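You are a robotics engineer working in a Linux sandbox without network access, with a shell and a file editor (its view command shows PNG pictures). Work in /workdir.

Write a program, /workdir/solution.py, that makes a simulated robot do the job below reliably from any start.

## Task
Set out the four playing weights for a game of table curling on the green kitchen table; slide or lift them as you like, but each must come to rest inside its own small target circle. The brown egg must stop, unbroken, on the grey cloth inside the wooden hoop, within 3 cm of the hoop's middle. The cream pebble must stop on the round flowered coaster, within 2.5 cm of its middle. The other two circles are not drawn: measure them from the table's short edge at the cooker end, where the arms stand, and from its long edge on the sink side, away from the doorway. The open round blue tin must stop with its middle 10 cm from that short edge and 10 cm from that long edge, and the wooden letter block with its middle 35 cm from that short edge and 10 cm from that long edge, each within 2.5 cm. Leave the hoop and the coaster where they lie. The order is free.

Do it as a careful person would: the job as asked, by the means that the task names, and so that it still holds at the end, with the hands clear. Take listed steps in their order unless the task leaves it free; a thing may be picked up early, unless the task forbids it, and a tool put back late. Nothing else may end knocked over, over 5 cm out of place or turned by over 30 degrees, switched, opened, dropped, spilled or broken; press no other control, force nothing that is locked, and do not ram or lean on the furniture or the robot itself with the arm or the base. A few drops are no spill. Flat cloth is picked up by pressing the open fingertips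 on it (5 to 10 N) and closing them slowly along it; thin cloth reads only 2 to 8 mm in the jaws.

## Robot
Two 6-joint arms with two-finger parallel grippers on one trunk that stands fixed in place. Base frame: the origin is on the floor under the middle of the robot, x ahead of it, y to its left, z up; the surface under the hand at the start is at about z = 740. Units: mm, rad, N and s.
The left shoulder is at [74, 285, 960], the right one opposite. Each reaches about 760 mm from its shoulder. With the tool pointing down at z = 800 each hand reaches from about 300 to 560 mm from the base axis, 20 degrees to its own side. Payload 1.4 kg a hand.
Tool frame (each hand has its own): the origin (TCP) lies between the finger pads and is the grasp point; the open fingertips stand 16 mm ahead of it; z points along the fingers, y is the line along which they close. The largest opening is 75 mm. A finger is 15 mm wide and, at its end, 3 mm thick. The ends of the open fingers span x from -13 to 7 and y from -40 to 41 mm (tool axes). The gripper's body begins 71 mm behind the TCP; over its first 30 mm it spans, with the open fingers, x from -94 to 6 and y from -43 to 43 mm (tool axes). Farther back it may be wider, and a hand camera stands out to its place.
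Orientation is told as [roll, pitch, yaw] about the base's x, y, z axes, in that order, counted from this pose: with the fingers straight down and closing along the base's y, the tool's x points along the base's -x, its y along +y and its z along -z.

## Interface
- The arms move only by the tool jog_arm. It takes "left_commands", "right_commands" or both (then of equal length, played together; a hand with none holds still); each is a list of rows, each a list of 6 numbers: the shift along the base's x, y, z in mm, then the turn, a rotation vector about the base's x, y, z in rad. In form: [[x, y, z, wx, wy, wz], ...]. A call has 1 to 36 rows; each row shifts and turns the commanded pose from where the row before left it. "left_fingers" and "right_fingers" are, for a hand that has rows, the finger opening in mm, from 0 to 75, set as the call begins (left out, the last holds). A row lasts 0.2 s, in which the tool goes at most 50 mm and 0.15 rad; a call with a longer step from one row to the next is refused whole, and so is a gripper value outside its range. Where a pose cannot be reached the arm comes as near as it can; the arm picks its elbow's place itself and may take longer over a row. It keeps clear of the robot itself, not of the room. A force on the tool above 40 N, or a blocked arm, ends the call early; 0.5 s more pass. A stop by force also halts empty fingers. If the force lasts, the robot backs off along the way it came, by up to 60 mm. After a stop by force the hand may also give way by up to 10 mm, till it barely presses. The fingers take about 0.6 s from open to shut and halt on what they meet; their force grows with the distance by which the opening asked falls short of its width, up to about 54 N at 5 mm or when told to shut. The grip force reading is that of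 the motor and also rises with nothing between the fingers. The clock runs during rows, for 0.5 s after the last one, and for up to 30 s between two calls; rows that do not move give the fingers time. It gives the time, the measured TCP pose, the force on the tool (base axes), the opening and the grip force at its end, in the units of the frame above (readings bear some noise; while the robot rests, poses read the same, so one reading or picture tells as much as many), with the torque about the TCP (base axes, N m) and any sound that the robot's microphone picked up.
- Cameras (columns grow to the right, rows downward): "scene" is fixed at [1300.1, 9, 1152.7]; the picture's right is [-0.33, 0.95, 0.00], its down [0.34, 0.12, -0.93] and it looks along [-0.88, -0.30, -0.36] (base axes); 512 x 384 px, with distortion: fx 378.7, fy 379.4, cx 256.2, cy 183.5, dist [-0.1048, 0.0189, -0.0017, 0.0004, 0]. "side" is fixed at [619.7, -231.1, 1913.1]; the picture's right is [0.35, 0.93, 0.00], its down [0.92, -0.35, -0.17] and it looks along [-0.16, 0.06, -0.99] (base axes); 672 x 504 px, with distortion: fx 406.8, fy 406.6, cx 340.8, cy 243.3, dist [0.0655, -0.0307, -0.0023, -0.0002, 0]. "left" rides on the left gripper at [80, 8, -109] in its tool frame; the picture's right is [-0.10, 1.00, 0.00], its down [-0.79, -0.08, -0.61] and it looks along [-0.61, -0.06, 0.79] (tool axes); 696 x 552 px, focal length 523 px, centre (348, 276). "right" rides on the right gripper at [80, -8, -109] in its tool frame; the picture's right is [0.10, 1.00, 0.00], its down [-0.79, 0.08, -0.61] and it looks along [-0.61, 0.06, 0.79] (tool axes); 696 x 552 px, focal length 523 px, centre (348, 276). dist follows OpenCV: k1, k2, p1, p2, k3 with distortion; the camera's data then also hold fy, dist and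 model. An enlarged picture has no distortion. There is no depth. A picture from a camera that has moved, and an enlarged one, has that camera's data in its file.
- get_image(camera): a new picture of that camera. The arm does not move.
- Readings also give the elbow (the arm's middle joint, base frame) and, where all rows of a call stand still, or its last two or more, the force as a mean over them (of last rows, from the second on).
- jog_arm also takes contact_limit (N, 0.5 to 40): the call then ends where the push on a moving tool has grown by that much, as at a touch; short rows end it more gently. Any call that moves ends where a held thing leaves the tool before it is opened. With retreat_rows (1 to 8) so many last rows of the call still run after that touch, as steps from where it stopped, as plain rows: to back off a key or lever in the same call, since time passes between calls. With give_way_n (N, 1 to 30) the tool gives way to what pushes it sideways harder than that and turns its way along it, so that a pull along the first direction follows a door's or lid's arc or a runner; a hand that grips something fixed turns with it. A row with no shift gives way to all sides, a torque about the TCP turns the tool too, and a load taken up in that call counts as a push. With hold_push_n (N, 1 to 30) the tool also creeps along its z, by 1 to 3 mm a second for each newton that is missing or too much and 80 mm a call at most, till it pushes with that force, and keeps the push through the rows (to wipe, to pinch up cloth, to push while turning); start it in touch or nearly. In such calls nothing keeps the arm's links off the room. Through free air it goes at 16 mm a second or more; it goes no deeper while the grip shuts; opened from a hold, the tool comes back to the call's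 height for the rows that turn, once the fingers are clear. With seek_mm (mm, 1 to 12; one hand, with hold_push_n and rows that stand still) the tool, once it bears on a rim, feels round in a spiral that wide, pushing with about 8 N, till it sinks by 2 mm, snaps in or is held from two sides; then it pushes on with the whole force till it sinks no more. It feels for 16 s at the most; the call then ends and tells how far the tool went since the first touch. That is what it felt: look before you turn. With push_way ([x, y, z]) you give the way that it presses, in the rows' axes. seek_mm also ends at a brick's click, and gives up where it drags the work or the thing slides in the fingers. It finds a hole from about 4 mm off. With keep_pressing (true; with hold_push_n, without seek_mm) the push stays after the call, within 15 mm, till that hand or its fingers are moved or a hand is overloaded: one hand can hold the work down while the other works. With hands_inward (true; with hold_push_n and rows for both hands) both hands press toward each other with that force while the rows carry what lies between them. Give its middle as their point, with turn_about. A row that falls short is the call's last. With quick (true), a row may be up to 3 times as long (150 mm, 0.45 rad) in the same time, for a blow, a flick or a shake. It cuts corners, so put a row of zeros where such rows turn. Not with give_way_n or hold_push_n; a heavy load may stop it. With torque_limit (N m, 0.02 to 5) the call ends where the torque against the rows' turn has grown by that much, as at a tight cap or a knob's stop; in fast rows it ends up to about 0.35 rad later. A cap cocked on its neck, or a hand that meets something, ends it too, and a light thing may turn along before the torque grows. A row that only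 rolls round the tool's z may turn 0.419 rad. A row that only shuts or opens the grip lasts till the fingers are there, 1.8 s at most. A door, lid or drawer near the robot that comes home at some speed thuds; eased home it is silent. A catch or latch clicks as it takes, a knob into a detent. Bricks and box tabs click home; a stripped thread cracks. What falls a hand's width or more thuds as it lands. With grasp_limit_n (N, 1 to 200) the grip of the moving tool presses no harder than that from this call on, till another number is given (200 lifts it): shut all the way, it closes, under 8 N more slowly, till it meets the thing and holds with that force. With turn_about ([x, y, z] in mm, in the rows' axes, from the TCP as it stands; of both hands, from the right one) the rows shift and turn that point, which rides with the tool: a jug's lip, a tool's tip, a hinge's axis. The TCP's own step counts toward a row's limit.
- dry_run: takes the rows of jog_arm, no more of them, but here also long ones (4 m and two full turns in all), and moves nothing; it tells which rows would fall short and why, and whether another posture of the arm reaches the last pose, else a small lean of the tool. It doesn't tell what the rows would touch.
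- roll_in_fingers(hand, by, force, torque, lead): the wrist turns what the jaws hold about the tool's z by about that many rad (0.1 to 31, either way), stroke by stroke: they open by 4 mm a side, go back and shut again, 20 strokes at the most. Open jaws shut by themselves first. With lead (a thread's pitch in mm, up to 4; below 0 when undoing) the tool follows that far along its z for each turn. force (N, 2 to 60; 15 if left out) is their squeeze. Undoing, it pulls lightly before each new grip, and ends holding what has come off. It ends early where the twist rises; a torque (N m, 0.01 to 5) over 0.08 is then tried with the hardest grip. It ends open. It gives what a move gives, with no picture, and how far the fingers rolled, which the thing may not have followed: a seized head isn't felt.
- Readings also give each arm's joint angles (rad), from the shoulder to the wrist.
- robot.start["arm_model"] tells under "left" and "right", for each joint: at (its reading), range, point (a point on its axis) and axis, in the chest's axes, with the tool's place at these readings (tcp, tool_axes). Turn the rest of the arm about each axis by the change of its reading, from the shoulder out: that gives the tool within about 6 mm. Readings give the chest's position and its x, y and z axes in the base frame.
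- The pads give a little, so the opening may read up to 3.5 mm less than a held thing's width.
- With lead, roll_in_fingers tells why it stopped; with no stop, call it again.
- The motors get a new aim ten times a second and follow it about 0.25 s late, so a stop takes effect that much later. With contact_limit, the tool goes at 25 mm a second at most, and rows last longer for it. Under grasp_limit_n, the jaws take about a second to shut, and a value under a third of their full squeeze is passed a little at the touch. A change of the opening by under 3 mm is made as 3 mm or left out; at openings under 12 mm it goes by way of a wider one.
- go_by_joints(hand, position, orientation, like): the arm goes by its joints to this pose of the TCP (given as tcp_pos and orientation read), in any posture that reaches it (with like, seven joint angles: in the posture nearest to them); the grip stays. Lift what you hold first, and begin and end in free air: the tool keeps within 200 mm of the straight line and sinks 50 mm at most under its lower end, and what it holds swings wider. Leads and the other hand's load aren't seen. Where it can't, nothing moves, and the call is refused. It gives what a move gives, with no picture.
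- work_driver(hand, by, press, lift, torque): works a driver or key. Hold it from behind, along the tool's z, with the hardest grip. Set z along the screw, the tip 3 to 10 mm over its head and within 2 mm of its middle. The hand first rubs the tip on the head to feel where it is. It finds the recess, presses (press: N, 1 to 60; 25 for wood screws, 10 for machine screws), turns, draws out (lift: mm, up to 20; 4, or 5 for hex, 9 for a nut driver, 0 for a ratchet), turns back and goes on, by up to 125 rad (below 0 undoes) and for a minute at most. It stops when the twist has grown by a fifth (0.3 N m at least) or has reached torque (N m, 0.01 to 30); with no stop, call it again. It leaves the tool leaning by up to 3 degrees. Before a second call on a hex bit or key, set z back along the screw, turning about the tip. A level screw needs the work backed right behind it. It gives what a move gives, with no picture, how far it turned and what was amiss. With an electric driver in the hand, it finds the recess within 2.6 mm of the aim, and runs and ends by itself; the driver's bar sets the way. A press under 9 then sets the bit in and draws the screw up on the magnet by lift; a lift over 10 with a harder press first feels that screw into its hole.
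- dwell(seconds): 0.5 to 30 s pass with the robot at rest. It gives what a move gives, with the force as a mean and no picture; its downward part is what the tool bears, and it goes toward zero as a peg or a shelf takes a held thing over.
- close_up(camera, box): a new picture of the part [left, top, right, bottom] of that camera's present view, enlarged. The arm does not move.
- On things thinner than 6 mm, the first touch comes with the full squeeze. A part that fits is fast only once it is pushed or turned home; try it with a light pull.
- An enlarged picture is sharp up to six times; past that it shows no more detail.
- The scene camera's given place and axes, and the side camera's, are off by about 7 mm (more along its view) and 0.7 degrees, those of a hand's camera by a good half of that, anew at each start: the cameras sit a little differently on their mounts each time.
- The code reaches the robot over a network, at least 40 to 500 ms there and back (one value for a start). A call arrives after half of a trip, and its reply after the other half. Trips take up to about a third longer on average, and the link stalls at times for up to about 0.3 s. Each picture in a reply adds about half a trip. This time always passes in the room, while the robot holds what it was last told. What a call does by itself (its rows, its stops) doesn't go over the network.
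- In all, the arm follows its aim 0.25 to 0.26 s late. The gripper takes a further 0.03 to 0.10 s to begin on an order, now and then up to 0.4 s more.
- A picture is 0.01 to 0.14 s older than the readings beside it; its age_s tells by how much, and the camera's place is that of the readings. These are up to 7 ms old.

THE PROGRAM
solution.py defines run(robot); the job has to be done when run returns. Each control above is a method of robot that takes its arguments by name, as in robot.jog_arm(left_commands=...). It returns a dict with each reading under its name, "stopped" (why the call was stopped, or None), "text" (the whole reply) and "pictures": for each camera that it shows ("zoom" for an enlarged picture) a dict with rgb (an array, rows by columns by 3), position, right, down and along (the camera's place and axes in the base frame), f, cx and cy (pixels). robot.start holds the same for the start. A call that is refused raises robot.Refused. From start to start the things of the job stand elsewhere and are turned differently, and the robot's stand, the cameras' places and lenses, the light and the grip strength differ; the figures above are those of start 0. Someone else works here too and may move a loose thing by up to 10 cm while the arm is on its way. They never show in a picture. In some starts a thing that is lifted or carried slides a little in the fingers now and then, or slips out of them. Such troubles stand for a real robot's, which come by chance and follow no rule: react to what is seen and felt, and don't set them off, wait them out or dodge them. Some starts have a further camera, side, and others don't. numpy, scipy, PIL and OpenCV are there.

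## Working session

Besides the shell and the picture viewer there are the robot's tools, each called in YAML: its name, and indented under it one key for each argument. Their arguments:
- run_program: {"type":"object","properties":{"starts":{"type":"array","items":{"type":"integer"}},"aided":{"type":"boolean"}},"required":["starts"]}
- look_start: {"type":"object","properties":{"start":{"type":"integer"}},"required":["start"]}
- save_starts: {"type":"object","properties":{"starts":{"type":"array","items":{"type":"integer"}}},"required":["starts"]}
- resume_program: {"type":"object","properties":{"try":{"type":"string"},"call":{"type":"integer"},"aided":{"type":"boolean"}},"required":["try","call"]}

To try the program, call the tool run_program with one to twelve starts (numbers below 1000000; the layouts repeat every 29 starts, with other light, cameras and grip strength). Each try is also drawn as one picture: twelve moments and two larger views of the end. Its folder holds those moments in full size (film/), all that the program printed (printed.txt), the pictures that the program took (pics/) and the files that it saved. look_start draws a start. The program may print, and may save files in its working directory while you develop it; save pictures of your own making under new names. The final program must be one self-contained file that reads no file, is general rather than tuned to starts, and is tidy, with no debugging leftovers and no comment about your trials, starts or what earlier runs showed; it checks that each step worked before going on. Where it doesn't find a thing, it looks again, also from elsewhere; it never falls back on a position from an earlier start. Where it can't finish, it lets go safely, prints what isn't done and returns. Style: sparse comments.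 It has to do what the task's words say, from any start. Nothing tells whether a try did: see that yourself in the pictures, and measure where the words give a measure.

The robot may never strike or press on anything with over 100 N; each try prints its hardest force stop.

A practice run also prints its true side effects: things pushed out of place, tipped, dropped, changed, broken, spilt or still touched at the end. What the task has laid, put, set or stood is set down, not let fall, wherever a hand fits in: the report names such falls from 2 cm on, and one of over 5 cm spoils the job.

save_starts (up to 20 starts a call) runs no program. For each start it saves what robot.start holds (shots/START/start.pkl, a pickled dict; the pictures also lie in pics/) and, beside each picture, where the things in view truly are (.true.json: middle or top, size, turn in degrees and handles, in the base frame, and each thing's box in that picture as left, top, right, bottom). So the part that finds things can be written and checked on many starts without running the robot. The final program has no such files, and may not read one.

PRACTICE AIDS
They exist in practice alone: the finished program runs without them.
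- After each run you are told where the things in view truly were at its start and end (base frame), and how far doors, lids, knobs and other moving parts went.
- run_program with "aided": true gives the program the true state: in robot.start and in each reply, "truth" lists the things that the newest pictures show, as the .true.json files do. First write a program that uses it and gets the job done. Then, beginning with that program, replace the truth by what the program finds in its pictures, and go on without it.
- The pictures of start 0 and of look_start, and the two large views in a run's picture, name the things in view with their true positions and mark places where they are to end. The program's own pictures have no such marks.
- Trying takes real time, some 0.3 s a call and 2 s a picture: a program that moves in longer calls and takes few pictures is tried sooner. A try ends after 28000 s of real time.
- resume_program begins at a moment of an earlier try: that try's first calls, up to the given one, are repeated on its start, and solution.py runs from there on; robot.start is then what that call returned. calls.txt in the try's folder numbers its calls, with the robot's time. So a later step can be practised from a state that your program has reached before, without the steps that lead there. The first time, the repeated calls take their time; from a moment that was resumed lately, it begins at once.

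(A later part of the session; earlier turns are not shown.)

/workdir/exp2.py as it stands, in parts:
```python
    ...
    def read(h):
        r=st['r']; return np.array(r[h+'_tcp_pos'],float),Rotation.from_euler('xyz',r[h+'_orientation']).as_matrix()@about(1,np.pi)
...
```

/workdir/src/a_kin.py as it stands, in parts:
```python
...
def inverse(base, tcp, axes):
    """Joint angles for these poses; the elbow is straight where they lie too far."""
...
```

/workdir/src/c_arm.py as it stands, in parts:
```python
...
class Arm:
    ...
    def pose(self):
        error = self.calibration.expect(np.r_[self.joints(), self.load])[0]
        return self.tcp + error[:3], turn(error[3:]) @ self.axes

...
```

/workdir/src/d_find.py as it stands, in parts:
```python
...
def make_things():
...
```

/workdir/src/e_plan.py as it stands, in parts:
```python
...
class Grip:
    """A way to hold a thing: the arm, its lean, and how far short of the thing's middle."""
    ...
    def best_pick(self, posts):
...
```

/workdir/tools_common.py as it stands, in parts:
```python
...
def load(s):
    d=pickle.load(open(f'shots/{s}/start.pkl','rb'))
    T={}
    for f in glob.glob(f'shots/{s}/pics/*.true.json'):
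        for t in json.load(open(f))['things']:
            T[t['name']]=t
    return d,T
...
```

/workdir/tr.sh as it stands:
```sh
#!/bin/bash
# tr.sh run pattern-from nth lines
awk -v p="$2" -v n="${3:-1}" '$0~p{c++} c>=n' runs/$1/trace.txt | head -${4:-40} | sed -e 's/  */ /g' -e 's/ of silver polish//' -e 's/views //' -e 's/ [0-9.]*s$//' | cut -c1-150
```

resume_program:
  try: "011_start2"
  call: 122
  aided: true

```text
start 2: the program crashed; ended at 201 s after 2 calls; force stops 0; side effects: polish tin is still touched; picture: runs/012_start2/film.png
truly, at the start (base frame, mm): egg middle [252.0, -15.0, 761.0], turned 172.0 degrees; darning hoop middle [302.0, -147.0, 744.0], turned -128.0 degrees; pebble middle [634.0, 128.0, 761.0], turned 0.0 degrees; cork coaster middle [674.0, -154.0, 742.0], turned 77.0 degrees; tin of silver polish middle [420.0, -2.0, 748.0], turned -81.0 degrees; kitchen table top [625.0, -150.0, 740.0], turned 0.0 degrees; alphabet block middle [542.0, -214.0, 758.0], turned 113.0 degrees
truly, at the end (base frame, mm): egg middle [307.0, -168.0, 760.0], turned -162.0 degrees; darning hoop middle [308.0, -158.0, 744.0], turned -128.0 degrees; pebble middle [675.0, -153.0, 765.0], turned 14.0 degrees; cork coaster middle [674.0, -154.0, 742.0], turned 77.0 degrees; tin of silver polish middle [420.0, -2.0, 748.0], turned -81.0 degrees; kitchen table top [625.0, -150.0, 740.0], turned 0.0 degrees; alphabet block middle [542.0, -214.0, 758.0], turned 113.0 degrees
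Traceback (most recent call last):
  File "solution.py", line 6, in run
    r=robot.get_image(camera='scene'); b=[t for t in r['truth'] if 'tin' in t['name']][0]['box']
                                         ~~~~~~~~~~~~~~~~~~~~~~~~~~~~~~~~~~~~~~~~~~~~~~~~^^^^^^^
KeyError: 'box'
```

resume_program:
  try: "011_start5"
  call: 63
  aided: true

```text
start 5: the program crashed; ended at 118 s after 2 calls; force stops 0; side effects: polish tin is still touched; picture: runs/013_start5/film.png
truly, at the start (base frame, mm): egg middle [343.0, 26.0, 761.0], turned 27.0 degrees; darning hoop middle [315.0, -155.0, 744.0], turned -85.0 degrees; pebble middle [737.0, 68.0, 761.0], turned 0.0 degrees; cork coaster middle [675.0, -141.0, 742.0], turned 26.0 degrees; tin of silver polish middle [444.0, 61.0, 748.0], turned -81.0 degrees; kitchen table top [625.0, -200.0, 740.0], turned 0.0 degrees; alphabet block middle [564.0, -54.0, 758.0], turned 36.0 degrees
truly, at the end (base frame, mm): egg middle [326.0, -149.0, 760.0], turned 30.0 degrees; darning hoop middle [319.0, -162.0, 744.0], turned -84.0 degrees; pebble middle [737.0, 68.0, 761.0], turned 0.0 degrees; cork coaster middle [675.0, -141.0, 742.0], turned 26.0 degrees; tin of silver polish middle [444.0, 61.0, 748.0], turned -81.0 degrees; kitchen table top [625.0, -200.0, 740.0], turned 0.0 degrees; alphabet block middle [564.0, -54.0, 758.0], turned 36.0 degrees
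Traceback (most recent call last):
  File "solution.py", line 6, in run
    r=robot.get_image(camera='scene'); b=[t for t in r['truth'] if 'tin' in t['name']][0]['box']
                                         ~~~~~~~~~~~~~~~~~~~~~~~~~~~~~~~~~~~~~~~~~~~~~~~~^^^^^^^
KeyError: 'box'
```

```bash
cd /workdir && cat > solution.py <<'E'
import numpy as np, cv2
def run(robot):
    s=robot.start
    side='left' if s['left_tcp_pos'][2]<s['right_tcp_pos'][2] else 'right'
    a=robot.get_image(camera=side)['pictures'][side]['rgb']
    p=robot.get_image(camera='scene')['pictures']['scene']
    v=np.array([p['right'],p['down'],p['along']])@(np.array(s[side+'_tcp_pos'])-p['position'])
    cx,cy=int(p['cx']+p['f']*v[0]/v[2]),int(p['cy']+p['f']*v[1]/v[2])
    z=robot.close_up(camera='scene',box=[cx-40,cy-30,cx+40,cy+30])['pictures']['zoom']['rgb']
    cv2.imwrite('dbg.png',np.hstack([a,cv2.resize(z,(736,552))])[...,::-1])
    print(side,s[side+'_tcp_pos'],s[side+'_orientation'])
E
```

```text
(no output)
```

resume_program:
  try: "011_start2"
  call: 122
  aided: true

```text
start 2: the program ran to its end; ended at 202 s after 3 calls; force stops 0; side effects: polish tin is still touched; picture: runs/014_start2/film.png
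truly, at the start (base frame, mm): egg middle [252.0, -15.0, 761.0], turned 172.0 degrees; darning hoop middle [302.0, -147.0, 744.0], turned -128.0 degrees; pebble middle [634.0, 128.0, 761.0], turned 0.0 degrees; cork coaster middle [674.0, -154.0, 742.0], turned 77.0 degrees; tin of silver polish middle [420.0, -2.0, 748.0], turned -81.0 degrees; kitchen table top [625.0, -150.0, 740.0], turned 0.0 degrees; alphabet block middle [542.0, -214.0, 758.0], turned 113.0 degrees
truly, at the end (base frame, mm): egg middle [307.0, -168.0, 760.0], turned -162.0 degrees; darning hoop middle [308.0, -158.0, 744.0], turned -128.0 degrees; pebble middle [675.0, -153.0, 765.0], turned 14.0 degrees; cork coaster middle [674.0, -154.0, 742.0], turned 77.0 degrees; tin of silver polish middle [420.0, -2.0, 748.0], turned -81.0 degrees; kitchen table top [625.0, -150.0, 740.0], turned 0.0 degrees; alphabet block middle [542.0, -214.0, 758.0], turned 113.0 degrees
right [416.2, 1.1, 772.3] [0.052, -0.008, 1.218]
```

resume_program:
  try: "011_start5"
  call: 63
  aided: true

```text
start 5: the program ran to its end; ended at 118 s after 3 calls; force stops 0; side effects: polish tin is still touched; picture: runs/015_start5/film.png
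truly, at the start (base frame, mm): egg middle [343.0, 26.0, 761.0], turned 27.0 degrees; darning hoop middle [315.0, -155.0, 744.0], turned -85.0 degrees; pebble middle [737.0, 68.0, 761.0], turned 0.0 degrees; cork coaster middle [675.0, -141.0, 742.0], turned 26.0 degrees; tin of silver polish middle [444.0, 61.0, 748.0], turned -81.0 degrees; kitchen table top [625.0, -200.0, 740.0], turned 0.0 degrees; alphabet block middle [564.0, -54.0, 758.0], turned 36.0 degrees
truly, at the end (base frame, mm): egg middle [326.0, -149.0, 760.0], turned 30.0 degrees; darning hoop middle [319.0, -162.0, 744.0], turned -84.0 degrees; pebble middle [737.0, 68.0, 761.0], turned 0.0 degrees; cork coaster middle [675.0, -141.0, 742.0], turned 26.0 degrees; tin of silver polish middle [444.0, 61.0, 748.0], turned -81.0 degrees; kitchen table top [625.0, -200.0, 740.0], turned 0.0 degrees; alphabet block middle [564.0, -54.0, 758.0], turned 36.0 degrees
left [442.8, 66.3, 771.2] [0.0, -0.119, -0.511]
```

```bash
cd /workdir && python -c "
import cv2,numpy as np
cv2.imwrite('/tmp/a.png',np.vstack([cv2.imread(f'runs/{r}/dbg.png') for r in ('014_start2','015_start5')]))"
```

```text
(no output)
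```

View /tmp/a.png

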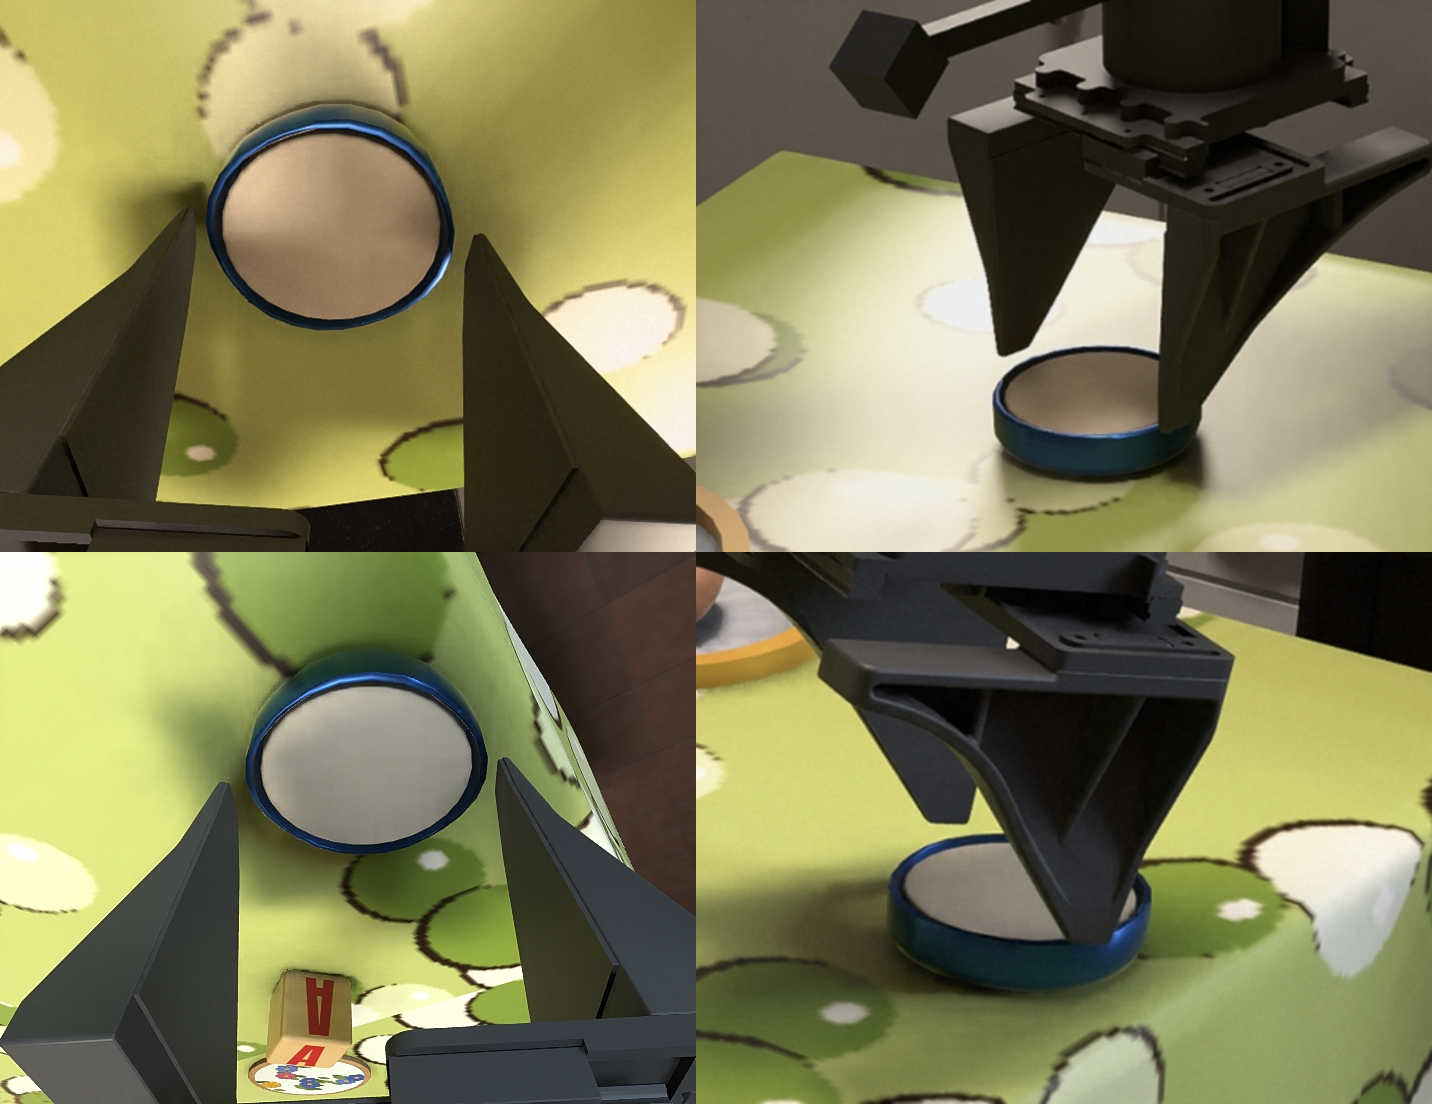

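```bash
cd /workdir && grep -h TAKE runs/011_*/trace.txt | awk '{printf "%s %s; ",$3,$5}'; echo; ./tr.sh 011_start5 "locate bowl" 1 8;  ./tr.sh 011_start5 "SHIFT egg" 1 60 | grep -v "locate \(mug\|coaster\|tin\|pebble\|block\)" | sed -n '/TAKE/,/DONE/p'
```

```text
True 58.2; True 42.0; True 41.2; False 75.0; True 66.0; True 35.5; True 60.0; True 42.0; True 66.7; True 35.5; True 59.3; True 59.1; True 42.0; False 74.5; False 74.5; False 74.5; False 74.5; True 35.5; False 74.9; False 74.7; False 74.9; False 74.9; False 74.9; True 42.8; True 65.9; True 65.9; True 35.6; True 41.8; False 74.7; False 74.7; False 74.7; False 74.7; True 35.5; False 74.7; False 74.7; False 74.7; False 74.7; False 74.7; True 62.1; True 42.2; False 74.9; False 74.9; False 74.9; True 35.5; False 74.6; False 74.6; False 74.6; False 74.6; False 74.6; 
 48.3 locate bowl OK [0.0, 0.35] 15 moved None err yaw 0
 48.3 locate mug OK [0.0, 0.39] 15 moved None err [-16.1 1.8] yaw 0
 48.3 locate hoop OK [0.0, 0.71] 15 moved None err [3.5 1. ] yaw 0
 48.3 locate coaster OK [0.0, 0.62] 15 moved None err [1.5 0.7] yaw 0
 48.3 locate tin OK [0.0, 0.46] 15 moved None err [ 1.4 -0.4] yaw 0
 48.3 locate egg OK [0.0, 0.66] 15 moved None err [-0.9 0.6] yaw 25
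 48.3 locate block OK [0.0, 0.37] 15 moved None err [ 2.3 -0.8] yaw 38
 48.3 locate pebble OK [0.0, 0.47] 15 moved None err [-0.3 -0.4] yaw 2
 89.8 TAKE True width 41.8 left [ 0.1 -0.2 -0.1]
 89.8 locate hoop OK [0.58] [17] moved [0. 0.] err [3.5 1. ] yaw 0
 89.8 ROUTE cost 4.9 height 16 length 184
 89.8 TRUTH egg [342. 26. 761.] -> [340. 23. 763.] tilt 1
 92.0 jog r 3 [ 0.2 -0.4 16.1] went [-2.3 -3.2 2.7] F [3.2, 5.0, -4.4] w 41.8 9.9 
 92.0 TRUTH egg [340. 23. 763.] -> [341. 26. 776.] tilt 0
 93.0 jog r 2 [ 2.5 2.8 13.4] went [ 2. 2. 13.7] F [-1.8, -1.3, -2.1] w 41.8 10.5 
 93.0 TRUTH egg [341. 26. 776.] -> [330. -60. 780.] tilt 1
 94.7 jog r 6 [ -7.9 -93. -2.5] went [ -8. -89.4 2. ] F [3.8, 4.9, -1.7] w 41.8 10.5 
 94.7 TRUTH egg [330. -60. 780.] -> [ 318. -155. 777.] tilt 1
 96.5 jog r 6 [ -9. -98.5 -5.5] went [ -9.9 -98.5 -4.6] F [3.0, 3.2, -2.2] w 41.8 10.2 
 96.5 fit True [(28, 34, 1.3), (73, 73, 1.3)] [ 0.7 0.6 -2.5] [-0.3 -0. 0.2]
 96.5 locate hoop OK [0.52] [18] moved [0. 0.] err [3.5 1. ] yaw 0
 96.5 TRUTH egg [ 318. -155. 777.] -> [ 324. -152. 765.] tilt 2
 98.8 jog r 7 [ 0.2 -0.2 -19.7] went [ 5.3 2.9 -12. ] F [-0.6, 0.2, 1.8] w 41.8 10.0 
 100.2 jog r 4 [-4.8 -3.4 -7.9] went [-2.5 -1.6 -4.5] F [-0.6, 0.3, 4.1] w 41.8 10.6 
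 101.2 jog r 2 [-2.3 -1.8 -3.4] went [-0.7 0.2 -1.6] F [-3.8, -2.3, 6.0] w 41.8 9.5 
 101.2 TRUTH egg [ 322. -153. 762.] -> [ 326. -149. 760.] tilt 25
 101.2 TRUTH darning hoop [ 315. -155. 744.] -> [ 319. -162. 744.] tilt 0
 102.3 jog r 2 [0. 0. 0.] went [-0.9 -0.4 -1.1] F [-1.7, 0.1, 4.6] w 74.7 0.1 75.0
 104.4 jog r 7 [-0.4 -0.1 95.6] went [-9.2 -6.8 82.8] F [2.3, 1.0, -2.7] w 74.7 0.0 
 104.4 fit True [(73, 78, 1.1), (157, 157, 1.1)] [ 0.1 1.6 -0.9] [ 0.2 -0.1 0.1]
 104.4 locate egg OK [0.64] [19] moved [5.7 4.3] err [-1.9 2.6] yaw 32
 104.4 locate hoop OK [0.59] [19] moved [ 3.5 -7.1] err [3.1 1.1] yaw 0
 104.4 DONE egg miss 11.6
 119.8 TAKE False width 74.7 left [-0.6 1.4 -9.6]
 120.8 jog l 2 [0. 0. 0.] went [0. 0. 0.1] F [-0.4, -0.9, 13.7] w 74.7 0.1 75.0
 122.6 jog l 6 [-8.6 5.5 80. ] went [-15.1 10.7 38.3] F [2.4, -1.9, -1.7] w 74.7 0.0 
 123.8 jog l 3 [ 6.5 -5.2 41.7] went [ 7.3 -5.7 40.9] F [0.7, 0.5, -1.7] w 74.7 0.0 
 123.8 fit True [(122, 127, 0.4), (244, 244, 0.4)] [-0.1 0.2 -0.3] [ 0.1 0.1 -0. ]
 123.8 DONE tin miss 157.5
```

```bash
cd /workdir && ./tr.sh 011_start21 "locate bowl" 1 400 | grep -E "SHIFT|DONE|TAKE|SEEK|ODD|locate (pebble|egg)|TRUTH" | head -40
```

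```text
 47.9 locate egg OK [0.0, 0.65] 15 moved None err [ 0.3 -0.9] yaw -25
 47.9 locate pebble OK [0.0, 0.53] 15 moved None err [2.3 2.9] yaw -90
 47.9 SHIFT pebble left lean 28 short 0 yaw -90 [543.4 26.8] -> [588. 322.3]
 86.1 locate pebble OK [0.41, 0.41] [15] moved [-0.9 -0.5] err [1.7 2. ] yaw -90
 88.6 locate pebble FAIL [0.33, 0.33] [16] moved [0. 0.] err [1.7 2. ] yaw -90
 88.6 locate pebble FAIL [0.37, 0.37] [16, 17] moved [0. 0.] err [1.7 2. ] yaw -90
 94.5 SEEK pebble
 97.5 locate pebble OK [0.45] [18, 19] moved [-0.8 0.8] err [2.6 1.2] yaw -85
 97.5 SEEK pebble True
 97.5 DONE pebble miss 298.8
 97.5 SHIFT pebble left lean 28 short 0 yaw -85 [541.7 27.1] -> [588. 322.3]
 102.5 locate pebble OK [0.41, 0.41] [20] moved [1.5 0.2] err [2.8 2.7] yaw -88
 105.2 locate pebble FAIL [0.33, 0.33] [21] moved [0. 0.] err [2.8 2.7] yaw -88
 105.2 locate pebble FAIL [0.37, 0.37] [21, 22] moved [0. 0.] err [2.8 2.7] yaw -88
 109.8 SEEK pebble
 113.5 locate pebble OK [0.45] [23, 24] moved [-1.4 -0.5] err [2.3 1.3] yaw -85
 113.5 SEEK pebble True
 113.5 DONE pebble miss 299.0
 113.5 SHIFT pebble left lean 28 short 0 yaw -85 [541.8 26.8] -> [588. 322.3]
 118.4 locate pebble OK [0.4, 0.4] [25] moved [1.1 0.4] err [2.7 2.4] yaw -88
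 121.5 locate pebble FAIL [0.32, 0.32] [26] moved [0. 0.] err [2.7 2.4] yaw -88
 121.5 locate pebble FAIL [0.36, 0.36] [26, 27] moved [0. 0.] err [2.7 2.4] yaw -88
 126.2 SEEK pebble
 129.0 locate pebble OK [0.46] [28, 29] moved [-0.8 -0.3] err [2.4 1.5] yaw -85
 129.0 SEEK pebble True
 129.0 DONE pebble miss 298.9
 129.0 SHIFT pebble left lean 28 short 0 yaw -85 [542. 26.9] -> [588. 322.3]
 133.7 locate pebble OK [0.42, 0.42] [30] moved [1.2 0.2] err [2.6 2.7] yaw -89
 136.2 locate pebble FAIL [0.34, 0.34] [31] moved [0. 0.] err [2.6 2.7] yaw -89
 136.2 locate pebble FAIL [0.37, 0.37] [31, 32] moved [0. 0.] err [2.6 2.7] yaw -89
 141.6 SEEK pebble
 145.1 locate pebble OK [0.45] [33, 34] moved [-2.1 0.5] err [3.1 0.6] yaw -84
 145.1 SEEK pebble True
 145.1 DONE pebble miss 298.4
 145.1 SHIFT egg right lean 46 short 0 yaw -15 [ 403.6 -255.2] -> [ 726.3 -194.7]
 154.1 locate egg OK [0.58] [35] moved [-0.6 0.8] err [ 1.1 -1.4] yaw -25
 155.7 locate egg OK [0.56] [36] moved [-1.9 -0.2] err [ 0.9 -3.3] yaw -10
 157.7 locate egg OK [0.58] [37] moved [ 1.1 -0.1] err [ 0.8 -2.1] yaw -22
 159.5 locate egg OK [0.53] [38] moved [1.2 0.8] err [ 1.6 -1. ] yaw 2
 162.0 DONE egg miss 328.1
```

```bash
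cd /workdir && ./tr.sh 011_start18 "locate bowl" 1 900 | grep -E "SHIFT|DONE|TAKE|SEEK|ODD|FAIL|INSPECT|locate pebble" | sed -e 's/moved.*err/err/' | awk 'NR<=34' ; echo; ./tr.sh 011_start13 "locate bowl" 1 900 | grep -E "SHIFT|DONE|TAKE|SEEK|ODD|FAIL|INSPECT|locate pebble" | sed -e 's/moved.*err/err/' | awk 'NR<=44'
```

```text
 63.1 locate egg FAIL [0.0, 0.37] 15 err yaw 0
 63.1 locate pebble OK [0.0, 0.59] 15 err [5. 1.5] yaw -2
 63.1 SEEK egg
 101.5 locate egg FAIL [0.0] [15, 16] err yaw 0
 107.5 SEEK egg True
 107.5 SHIFT pebble right lean 46 short 0 yaw -2 [595.7 -99.5] -> [ 720.9 -201.6]
 118.7 locate pebble OK [0.5] [18] err [8.4 1.6] yaw -8
 121.7 locate pebble OK [0.46] [19] err [12.2 2.4] yaw -12
 127.3 TAKE True width 60.0 left [ 0.3 0.2 -0.3]
 127.3 locate mug FAIL [0.12, 0.21] [20] err [-5. 6.5] yaw 0
 127.3 locate hoop FAIL [0.0, 0.0] [20] err [0.5 3.3] yaw 0
 127.3 locate coaster FAIL [0.0, 0.0] [20] err [8.9 4. ] yaw 0
 127.3 locate tin FAIL [0.13, 0.13] [20] err [10.4 1.3] yaw 0
 127.3 locate egg FAIL [0.0, 0.15] [20] err [1.1 1.1] yaw -58
 127.3 locate block FAIL [0.0, 0.0] [20] err [5.3 3.9] yaw 44
 149.9 locate pebble OK [0.45] [22] err [11.4 1.5] yaw 8
 149.9 DONE pebble miss 2.9
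 149.9 SHIFT egg right lean 0 short 0 yaw 112 [309.5 20.2] -> [ 268.8 -325.1]
 166.0 TAKE True width 42.0 left [0.9 0.4 0.1]
 166.0 locate mug FAIL [0.14, 0.22] [25] err [-5. 6.5] yaw 0
 166.0 locate hoop FAIL [0.0, 0.0] [25] err [0.5 3.3] yaw 0
 166.0 locate coaster FAIL [0.0, 0.0] [25] err [5.9 3. ] yaw 0
 166.0 locate tin FAIL [0.12, 0.12] [25] err [10.4 1.3] yaw 0
 166.0 locate block FAIL [0.0, 0.0] [25] err [5.3 3.9] yaw 44
 166.0 locate pebble FAIL [0.18, 0.1] [25] err [11.4 1.5] yaw 8
 190.0 DONE egg miss 10.6
 190.0 SHIFT tin left lean 20 short 0 yaw -20 [584.8 63.8] -> [285.8 68.7]
 211.7 TAKE True width 66.7 left [0.1 0.1 0.1]
 211.7 locate hoop FAIL [0.0, 0.0] [31] err [1.5 1.3] yaw 0
 211.7 locate coaster FAIL [0.0, 0.0] [31] err [5.9 3. ] yaw 0
 211.7 locate egg FAIL [0.0, 0.17] [31] err [4. 5.9] yaw -182
 211.7 locate pebble FAIL [0.0, 0.03] [31] err [11.4 1.5] yaw 8
 217.1 ODD {'left hand out of reach, approached as far as the arm can': 'row 3 (row 3: the arm is stretched; short by 5.0 mm and 0.017 rad)'}
 234.9 DONE tin miss 5.9

 53.9 locate pebble OK [0.0, 0.5] 15 err [3.3 1. ] yaw -3
 53.9 SHIFT pebble right lean 50 short 23 yaw 7 [602.8 16.1] -> [720.7 -40.1]
 87.3 locate pebble OK [0.45] [15] err [14.3 -0. ] yaw -8
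 89.7 locate pebble OK [0.45] [16] err [26.6 -0.6] yaw -11
 92.8 DONE pebble miss 111.0
 92.8 SHIFT pebble right lean 50 short 23 yaw -11 [626. 17.8] -> [720.7 -40.1]
 96.5 locate pebble OK [0.49] [17] err [7. 1.6] yaw -6
 99.8 locate pebble OK [0.48] [18] err [15.5 3.3] yaw -18
 103.0 locate pebble OK [0.47] [19] err [12.2 3.9] yaw -1
 106.7 locate pebble OK [0.46] [20] err [24.5 2.5] yaw -15
 110.3 locate pebble OK [0.46] [21] err [10.7 2.7] yaw -23
 114.7 DONE pebble miss 123.3
 114.7 SHIFT pebble right lean 50 short 23 yaw -13 [610.2 14.4] -> [720.7 -40.1]
 118.3 locate pebble OK [0.43, 0.45] [22] err [14.3 5.1] yaw -25
 122.3 locate pebble OK [0.47] [23] err [13.3 4.6] yaw 0
 126.4 locate pebble OK [0.42, 0.42] [24] err [24.7 -1.7] yaw -10
 130.1 locate pebble OK [0.46] [25] err [15.9 0.7] yaw -10
 132.8 locate pebble OK [0.48] [26] err [21.5 0.2] yaw -14
 138.0 DONE pebble miss 115.0
 138.0 SHIFT pebble right lean 50 short 23 yaw -14 [621. 17.] -> [720.7 -40.1]
 142.6 locate pebble OK [0.48] [27] err [4.9 0.8] yaw -4
 146.0 locate pebble OK [0.47] [28] err [15.3 2.9] yaw -10
 148.9 locate pebble OK [0.47] [29] err [10.9 2.2] yaw -9
 155.2 TAKE True width 58.2 left [ 0.5 -0.2 -0.6]
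 155.2 locate tin FAIL [0.12, 0.11] [30] err [ 2.4 -1.1] yaw 0
 155.2 locate egg FAIL [0.0, 0.0] [30] err [-0.9 -0.1] yaw -42
 173.3 locate pebble OK [0.48] [32] err [18.4 -4.4] yaw 28
 173.3 locate coaster FAIL [0.02] [32] err [4.1 1.5] yaw 0
 173.3 DONE pebble miss 6.4
 173.3 SHIFT egg left lean 10 short 0 yaw -42 [339.3 111.5] -> [ 310.7 -138.7]
 193.4 TAKE True width 42.0 left [ 0.7 0.6 -0. ]
 193.4 locate pebble OK [0.43, 0.43] [35] err [3.2 1.3] yaw 36
 212.6 DONE egg miss 13.1
 212.6 SHIFT egg left lean 10 short 0 yaw -61 [ 323.2 -143. ] -> [ 310.7 -138.7]
 224.1 TAKE True width 41.2 left [-2.1 -1.2 0.2]
 224.1 locate coaster FAIL [0.08, 0.0] [40] err [4.1 1.5] yaw 0
 224.1 locate pebble OK [0.43, 0.43] [40] err [3.2 1.3] yaw 36
 237.7 DONE egg miss 5.9
 237.7 SHIFT tin left lean 0 short 0 yaw -20 [454.5 143.8] -> [281.8 68.7]
 249.8 TAKE False width 75.0 left [-0.2 1.1 -6.9]
 254.1 DONE tin miss 186.8
 254.1 SHIFT tin left lean 0 short 0 yaw -20 [454. 141.2] -> [281.8 68.7]
 265.6 TAKE True width 66.0 left [0.2 0. 0.3]
 265.6 locate coaster FAIL [0.08, 0.0] [48] err [4.1 1.5] yaw 0
```

```bash
cd /workdir && python sv.py /tmp/a.png 011_start13:15 011_start13:16 011_start18:19 011_start21:16 011_start21:38 011_start18:20
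```

```text
(no output)
```

View /tmp/a.png

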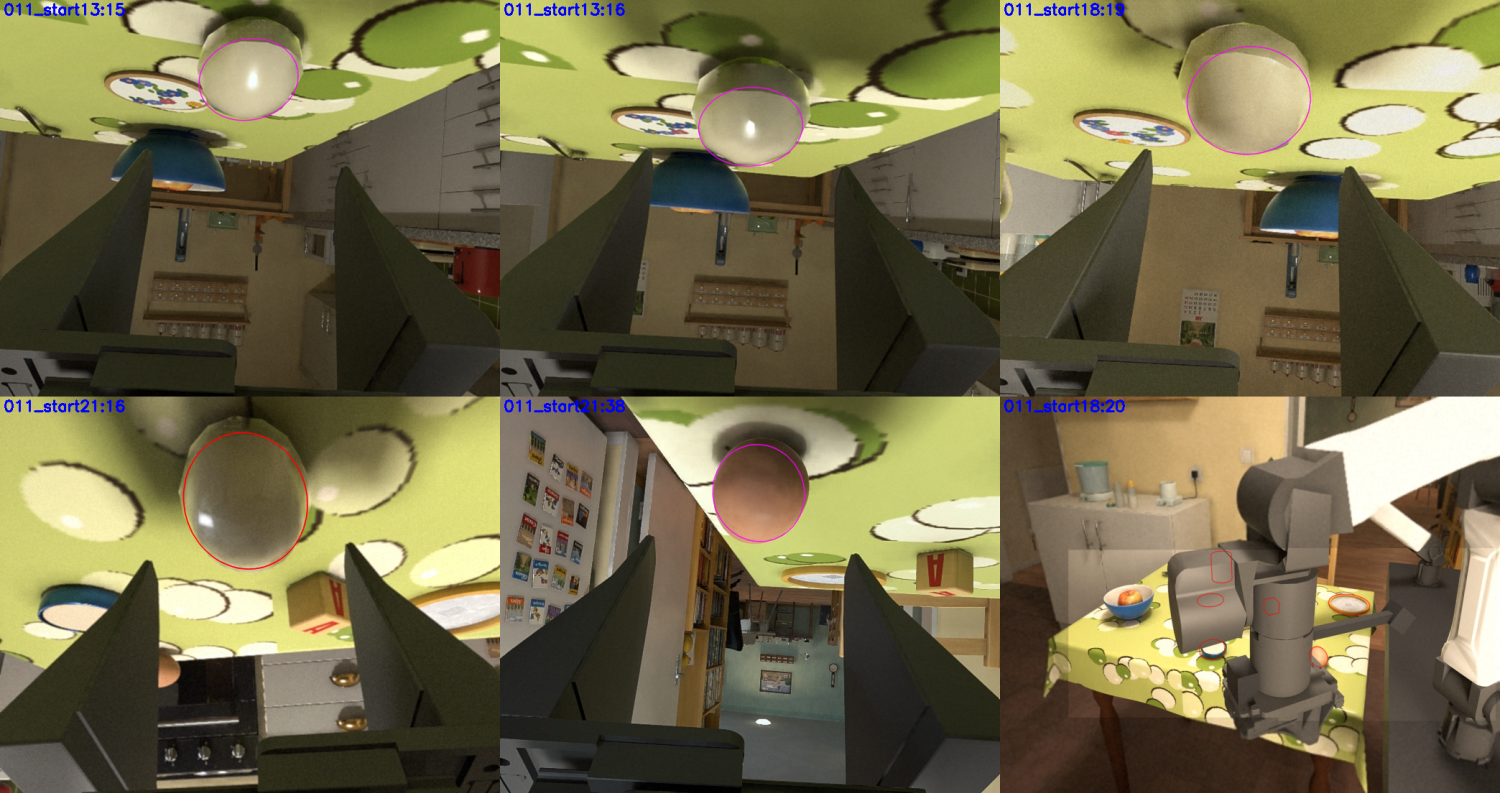

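```bash
cd /workdir && cat t12.py; cat tools_common.py; cat off.py; python - <<'E'
import pickle,json,numpy as np,glob
for s in list(range(29))+[29,34,47 if 0 else 35]:
    st=pickle.load(open(f'shots/{s}/start.pkl','rb')); T={}
    for f in glob.glob(f'shots/{s}/pics/*.true.json'):
        for t in json.load(open(f))['things']: T[t['name']]=t
    print(s,np.round(st['pictures']['scene']['position']).astype(int),T.get('pebble',{}).get('size'),T['kitchen table']['top'][:2],T['kitchen table']['yaw'],end=' | ' if s%2==0 else '\n')
E
```

```text
exec(open('off.py').read())
class PA:
    def __init__(s,side): s.side=side; s.base=np.array([60,300.*SIDE[side],960])
    def joints_for(s,p,R): return inverse(s.base,p,R)
arms=[PA(h) for h in SIDE]
for s in map(int,sys.argv[1:] or range(29)):
    T={}
    for k in glob.glob('shots/*'):
        if int(k[6:])%29==s: T.update(tc.load(int(k[6:]))[1])
    T.update(tc.load(s)[1])
    o,R=tc.tabframe(T); tb=Table.__new__(Table); tb.corner=(o+R@[-427.5,308.5,0])[:2]; tb.axes=R[:2,:2].T*[[1],[-1]]; tb.size=np.array([855,617.])
    th=make_things()
    for n,t in th.items():
        tr=T.get(dict(NAMES,mug='mug',bowl='cereal bowl')[n])
        if tr: t.xy=tpos(tr)[:2]-(R[:2,0]*18 if n=='mug' else 0); t.yaw=np.radians(tr['yaw'])
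    th['bowl'].xy=(o+R@[285,120,0])[:2]
    if any(th[n].xy is None for n in NAMES): print(s,'missing',[n for n in NAMES if th[n].xy is None]); continue
    G=dict(pebble=(th['coaster'].xy,744),egg=(th['hoop'].xy,744),tin=(tb.place([96,94]),740),block=(tb.place([346,94]),740))
    todo=list(G); line=f'{s:2d}'; t0=time.time()
    for it in range(9):
        if not todo: break
        P=lambda n:ROBOT_POSTS+[p for m,t in th.items() if m!=n and t.xy is not None and m!=dict(egg='hoop',pebble='coaster').get(n) for p in t.posts()]
        legs=[]
        for n in todo:
            legs.append((plan_move(th[n],*G[n],arms,tb,P(n)),n))
            if legs[-1][0][0]<9: break
        (c,g,yaw,stop),n=min(legs,key=lambda l:l[0][0]); t=th[n]
        if c==np.inf: line+=f' STUCK {todo}'; break
        end=(*stop,740) if stop else (*g.best_place(*G[n],P(n))[1:],G[n][1])
        rc,tcp,ax=g.route((t.xy,yaw,740),end,tb,P(n))
        line+=f" | {n[:3]} {g.arm.side[0].upper()}{np.degrees(g.lean):.0f}{'s%d'%g.short if g.short else ''} c{c:.1f}{'*' if stop else ' m%d'%round(norm(end[0]-G[n][0])) if norm(end[0]-G[n][0])>1 else ''} r{rc:.0f}h{tcp[0,2]-g.pose(t.xy,yaw,740)[0][2]:.0f}"
        t.xy=end[0]; t.yaw+=end[1]-yaw; t.base_z=end[2]
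        if not stop: todo.remove(n)
    print(line,'%.1fs'%(time.time()-t0))
import pickle,json,numpy as np,glob,os,cv2
def load(s):
    d=pickle.load(open(f'shots/{s}/start.pkl','rb'))
    T={}
    for f in glob.glob(f'shots/{s}/pics/*.true.json'):
        for t in json.load(open(f))['things']:
            T[t['name']]=t
    return d,T
def proj(p,P):
    R=np.array([p['right'],p['down'],p['along']],float)
    q=(P-np.array(p['position']))@R.T
    x=q[...,0]/q[...,2]; y=q[...,1]/q[...,2]
    if 'dist' in p:
        k1,k2,p1,p2,k3=p['dist']; r2=x*x+y*y
        g=1+k1*r2+k2*r2*r2+k3*r2**3
        x,y=x*g+2*p1*x*y+p2*(r2+2*x*x), y*g+p1*(r2+2*y*y)+2*p2*x*y
    u=p['f']*x+p['cx']; v=p.get('fy',p['f'])*y+p['cy']
    u=np.where(q[...,2]>0,u,-1e4)
    return np.stack([u,v],-1)
def tabframe(T):
    t=T['kitchen table']; a=np.radians(t['yaw'])
    return np.array(t['top']),np.array([[np.cos(a),-np.sin(a),0],[np.sin(a),np.cos(a),0],[0,0,1]])
def ortho_t(p,T,res=1.0,ext=(520,400)):
    o,R=tabframe(T)
    xs=np.arange(-ext[0],ext[0],res); ys=np.arange(ext[1],-ext[1],-res)
    X,Y=np.meshgrid(xs,ys); P=np.stack([X,Y,0*X],-1)@R.T+o
    uv=proj(p,P).astype(np.float32)-0.5
    return cv2.remap(p['rgb'],uv[...,0],uv[...,1],cv2.INTER_LINEAR)
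def tA(T,res=1.):
    o,R=tabframe(T); return np.c_[R[:,0]*res,-R[:,1]*res,o+R@[-461.5,349.5,0]]
# offline helpers: rebuild survey views from exp2 logs
import pickle,glob,sys,time
for f in sorted(glob.glob('src/[a-e]_*.py')): exec(open(f).read())
import tools_common as tc
np.set_printoptions(precision=1,suppress=True,linewidth=170)
class FakeArm:
    def __init__(s,side,E):
        s.side=side; s.base=np.array([60,300.*SIDE[side],960]); s.calibration=Calibration(s.base); s.mask_margin=7
        s.r=E[0][2]; p,R=s.read_pose(); pic=E[0][1]
        s.eye_axes=axes_of(pic)@R; s.eye0=R.T@(pic['position']-p)
        s.eye=fit_mount([e[1] for e in E[1:]],s.eye0,s.eye_axes)
    def read_pose(s): return np.array(s.r[s.side+'_tcp_pos']),Rotation.from_euler('xyz',s.r[s.side+'_orientation']).as_matrix()@about(1,np.pi)
    def posture(s): return np.r_[inverse(s.base,*s.read_pose()),0]
    def width(s): return s.r[s.side+'_grip_width']
def compose(pic,zooms,k=2.5):
    K=lens_of(pic); big=np.array([[k,0,(k-1)/2],[0,k,(k-1)/2],[0,0,1]])@K; size=(int(512*k),int(384*k))
    m=cv2.initUndistortRectifyMap(K,np.array(pic['dist']),None,big,size,cv2.CV_32FC2)[0]
    rgb=cv2.remap(pic['rgb'],m,None,cv2.INTER_LINEAR); free=cv2.remap(np.ones((384,512),np.uint8),m,None,cv2.INTER_NEAREST)
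    for z in zooms:
        A=(big@np.linalg.inv(lens_of(z)))[:2]
        cv2.warpAffine(z['rgb'],A,size,rgb,borderMode=cv2.BORDER_TRANSPARENT)
    return View(rgb,big,pic['position'],axes_of(pic),free)
def survey(f):
    st,L=pickle.load(open(f,'rb')); s=int(f.split('start')[1].split('/')[0])
    sc=compose([e[1] for e in L if e[0]=='scene'][0],[e[1] for e in L if e[0]=='zoom'])
    V=[]
    for h in SIDE:
        E=[e for e in L if e[0]==h]; a=FakeArm(h,E)
        for e in E[1:]:
            a.r=e[2]; V.append(HandView(e[1],a))
    T={}
    for e in L:
        for t in e[3] or []: T[t['name']]=t
    return s,sc,V,T
LOGS=sorted(glob.glob('runs/00[78]_start*/log.pkl'))
def solved(f):
    s,sc,V,T=survey(f); er,sc.place,sc.axes=pickle.load(open(f.replace('log.pkl','ba.pkl'),'rb'))
    for v,e in zip(V,er): v.set_error(e)
    return s,sc,V,T
def tpos(t): return np.array(t.get('centre',t.get('top')),float)
NAMES=dict(egg='egg',pebble='pebble',block='alphabet block',tin='tin of silver polish',coaster='cork coaster',hoop='darning hoop')
0 [1300    9 1153] [90.0, 60.0, 43.0] [407.0, -407.0] -45.0 | 1 [1004  799 1122] [90.0, 60.0, 43.0] [625.0, -100.0] 0.0
2 [ 968 -980 1317] [90.0, 60.0, 43.0] [625.0, -150.0] 0.0 | 3 [  899 -1088  1272] [90.0, 60.0, 43.0] [625.0, -200.0] 0.0
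4 [ 558  866 1085] [90.0, 60.0, 43.0] [625.0, -150.0] 0.0 | 5 [1224  527 1177] [90.0, 60.0, 43.0] [625.0, -200.0] 0.0
6 [1360  398 1083] [90.0, 60.0, 43.0] [625.0, -200.0] 0.0 | 7 [1331 -749 1122] [90.0, 60.0, 43.0] [625.0, -150.0] 0.0
8 [1164 1128 1313] [90.0, 60.0, 43.0] [625.0, -50.0] 0.0 | 9 [1500 -420 1067] [90.0, 60.0, 43.0] [689.0, 53.0] 45.0
10 [1418 -493 1264] [90.0, 60.0, 43.0] [625.0, -100.0] 0.0 | 11 [1132  613 1266] [90.0, 60.0, 43.0] [625.0, -150.0] 0.0
12 [1130  815 1201] [90.0, 60.0, 43.0] [550.0, 125.0] 90.0 | 13 [1695 -812 1167] [90.0, 60.0, 43.0] [625.0, -150.0] 0.0
14 [1599  585 1313] [90.0, 60.0, 43.0] [625.0, -200.0] 0.0 | 15 [ 800  818 1146] [90.0, 60.0, 43.0] [625.0, -150.0] 0.0
16 [1084  774 1151] [90.0, 60.0, 43.0] [675.0, -100.0] 0.0 | 17 [1344 -698 1105] [90.0, 60.0, 43.0] [675.0, -100.0] 0.0
18 [ 213  769 1277] [90.0, 60.0, 43.0] [625.0, -150.0] 0.0 | 19 [1150 -912 1173] [90.0, 60.0, 43.0] [675.0, -100.0] 0.0
20 [ 984 -899 1065] [90.0, 60.0, 43.0] [550.0, 125.0] 90.0 | 21 [1027 -679 1150] [90.0, 60.0, 43.0] [550.0, 125.0] 90.0
22 [  898 -1038  1336] [90.0, 60.0, 43.0] [675.0, -150.0] 0.0 | 23 [ 932 1131 1240] [90.0, 60.0, 43.0] [625.0, -150.0] 0.0
24 [ -38 -979 1099] [90.0, 60.0, 43.0] [675.0, -150.0] 0.0 | 25 [1004 -652 1089] [90.0, 60.0, 43.0] [619.0, 336.0] 45.0
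26 [1330 -692 1193] [90.0, 60.0, 43.0] [625.0, -100.0] 0.0 | 27 [1668  560 1256] [90.0, 60.0, 43.0] [625.0, -150.0] 0.0
28 [1341 -662 1205] [90.0, 60.0, 43.0] [625.0, -100.0] 0.0 | 29 [1247   51 1271] [90.0, 60.0, 43.0] [407.0, -407.0] -45.0
34 [1515 -364 1093] [90.0, 60.0, 43.0] [625.0, -200.0] 0.0 | 35 [1314 -708 1319] [90.0, 60.0, 43.0] [625.0, -200.0] 0.0
```

```bash
cd /workdir && cat > t13.py <<'E'
exec(open('off.py').read())
class PA:
    def __init__(s,side,o): s.side=side; s.base=np.array([60,300.*SIDE[side],960]); s.o=np.radians(o)
    def joints_for(s,p,R): return inverse(s.base,p,R)-s.o
a=PA('left',[-0.4,-0.1,0,-3.3,-0.1,0.4]); th=make_things()['pebble']; th.yaw=np.radians(2)
for x in (737,740,743):
  th.xy=np.array([x,68.])
  for lean in LEANS[-3:]:
    print(x,round(np.degrees(lean)),[ (round(c,1),round(np.degrees(y))) for sh in (0,8,16,23) for c,y in [Grip(a,th,lean,sh).best_pick(ROBOT_POSTS)]])
g=Grip(a,th,LEANS[-1],23); th.xy=np.array([737,68.])
for y in (2,-8,-18):
  for b in (0,28,85): print(y,b,np.round(a.joints_for(*g.pose(th.xy,np.radians(y),740,b)),2).tolist())
E
python t13.py; python t12.py 5;  python - <<'E'
import pickle
d=pickle.load(open('/workdir/runs/011_start5/views.pkl','rb')); print([(l[0],l[3].round()) for l in d['locs'][:8]])
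E
```

```text
737 46 [(np.float64(inf), -178), (np.float64(inf), -178), (np.float64(inf), -178), (np.float64(inf), -178)]
737 50 [(np.float64(inf), -178), (np.float64(inf), -178), (np.float64(inf), -178), (np.float64(7.7), -18)]
737 53 [(np.float64(inf), -178), (np.float64(inf), -178), (np.float64(7.0), -8), (np.float64(3.4), -8)]
740 46 [(np.float64(inf), -178), (np.float64(inf), -178), (np.float64(inf), -178), (np.float64(inf), -178)]
740 50 [(np.float64(inf), -178), (np.float64(inf), -178), (np.float64(inf), -178), (np.float64(inf), -178)]
740 53 [(np.float64(inf), -178), (np.float64(inf), -178), (np.float64(9.7), -18), (np.float64(3.9), -8)]
743 46 [(np.float64(inf), -178), (np.float64(inf), -178), (np.float64(inf), -178), (np.float64(inf), -178)]
743 50 [(np.float64(inf), -178), (np.float64(inf), -178), (np.float64(inf), -178), (np.float64(inf), -178)]
743 53 [(np.float64(inf), -178), (np.float64(inf), -178), (np.float64(inf), -178), (np.float64(5.6), -8)]
2 0 [-0.4, 1.55, 0.35, 0.43, -0.35, -0.29]
2 28 [-0.42, 1.31, 0.75, 0.27, -0.36, -0.3]
2 85 [-0.45, 1.05, 1.09, 0.2, -0.38, -0.32]
-8 0 [-0.37, 1.41, 0.64, 0.24, -0.18, -0.15]
-8 28 [-0.37, 1.24, 0.9, 0.15, -0.19, -0.15]
-8 85 [-0.39, 0.99, 1.22, 0.09, -0.2, -0.16]
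-18 0 [-0.33, 1.38, 0.7, 0.19, -0.01, -0.02]
-18 28 [-0.33, 1.22, 0.95, 0.11, -0.01, -0.02]
-18 85 [-0.33, 0.97, 1.26, 0.05, -0.02, -0.02]
 5 | egg R0 c0.0 r5h20 | tin L0 c0.0 r5h16 | blo R28 c1.5 r4h16 | peb L53s23 c31.5* r8h16 | peb R41 c4.3 r4h20 14.7s
[('bowl', array([913., -85.])), ('mug', array([ 780., -345.])), ('hoop', array([ 316., -155.])), ('coaster', array([ 675., -144.])), ('tin', array([446.,  61.])), ('egg', array([342.,  26.])), ('block', array([565., -55.])), ('pebble', array([737.,  65.]))]
```

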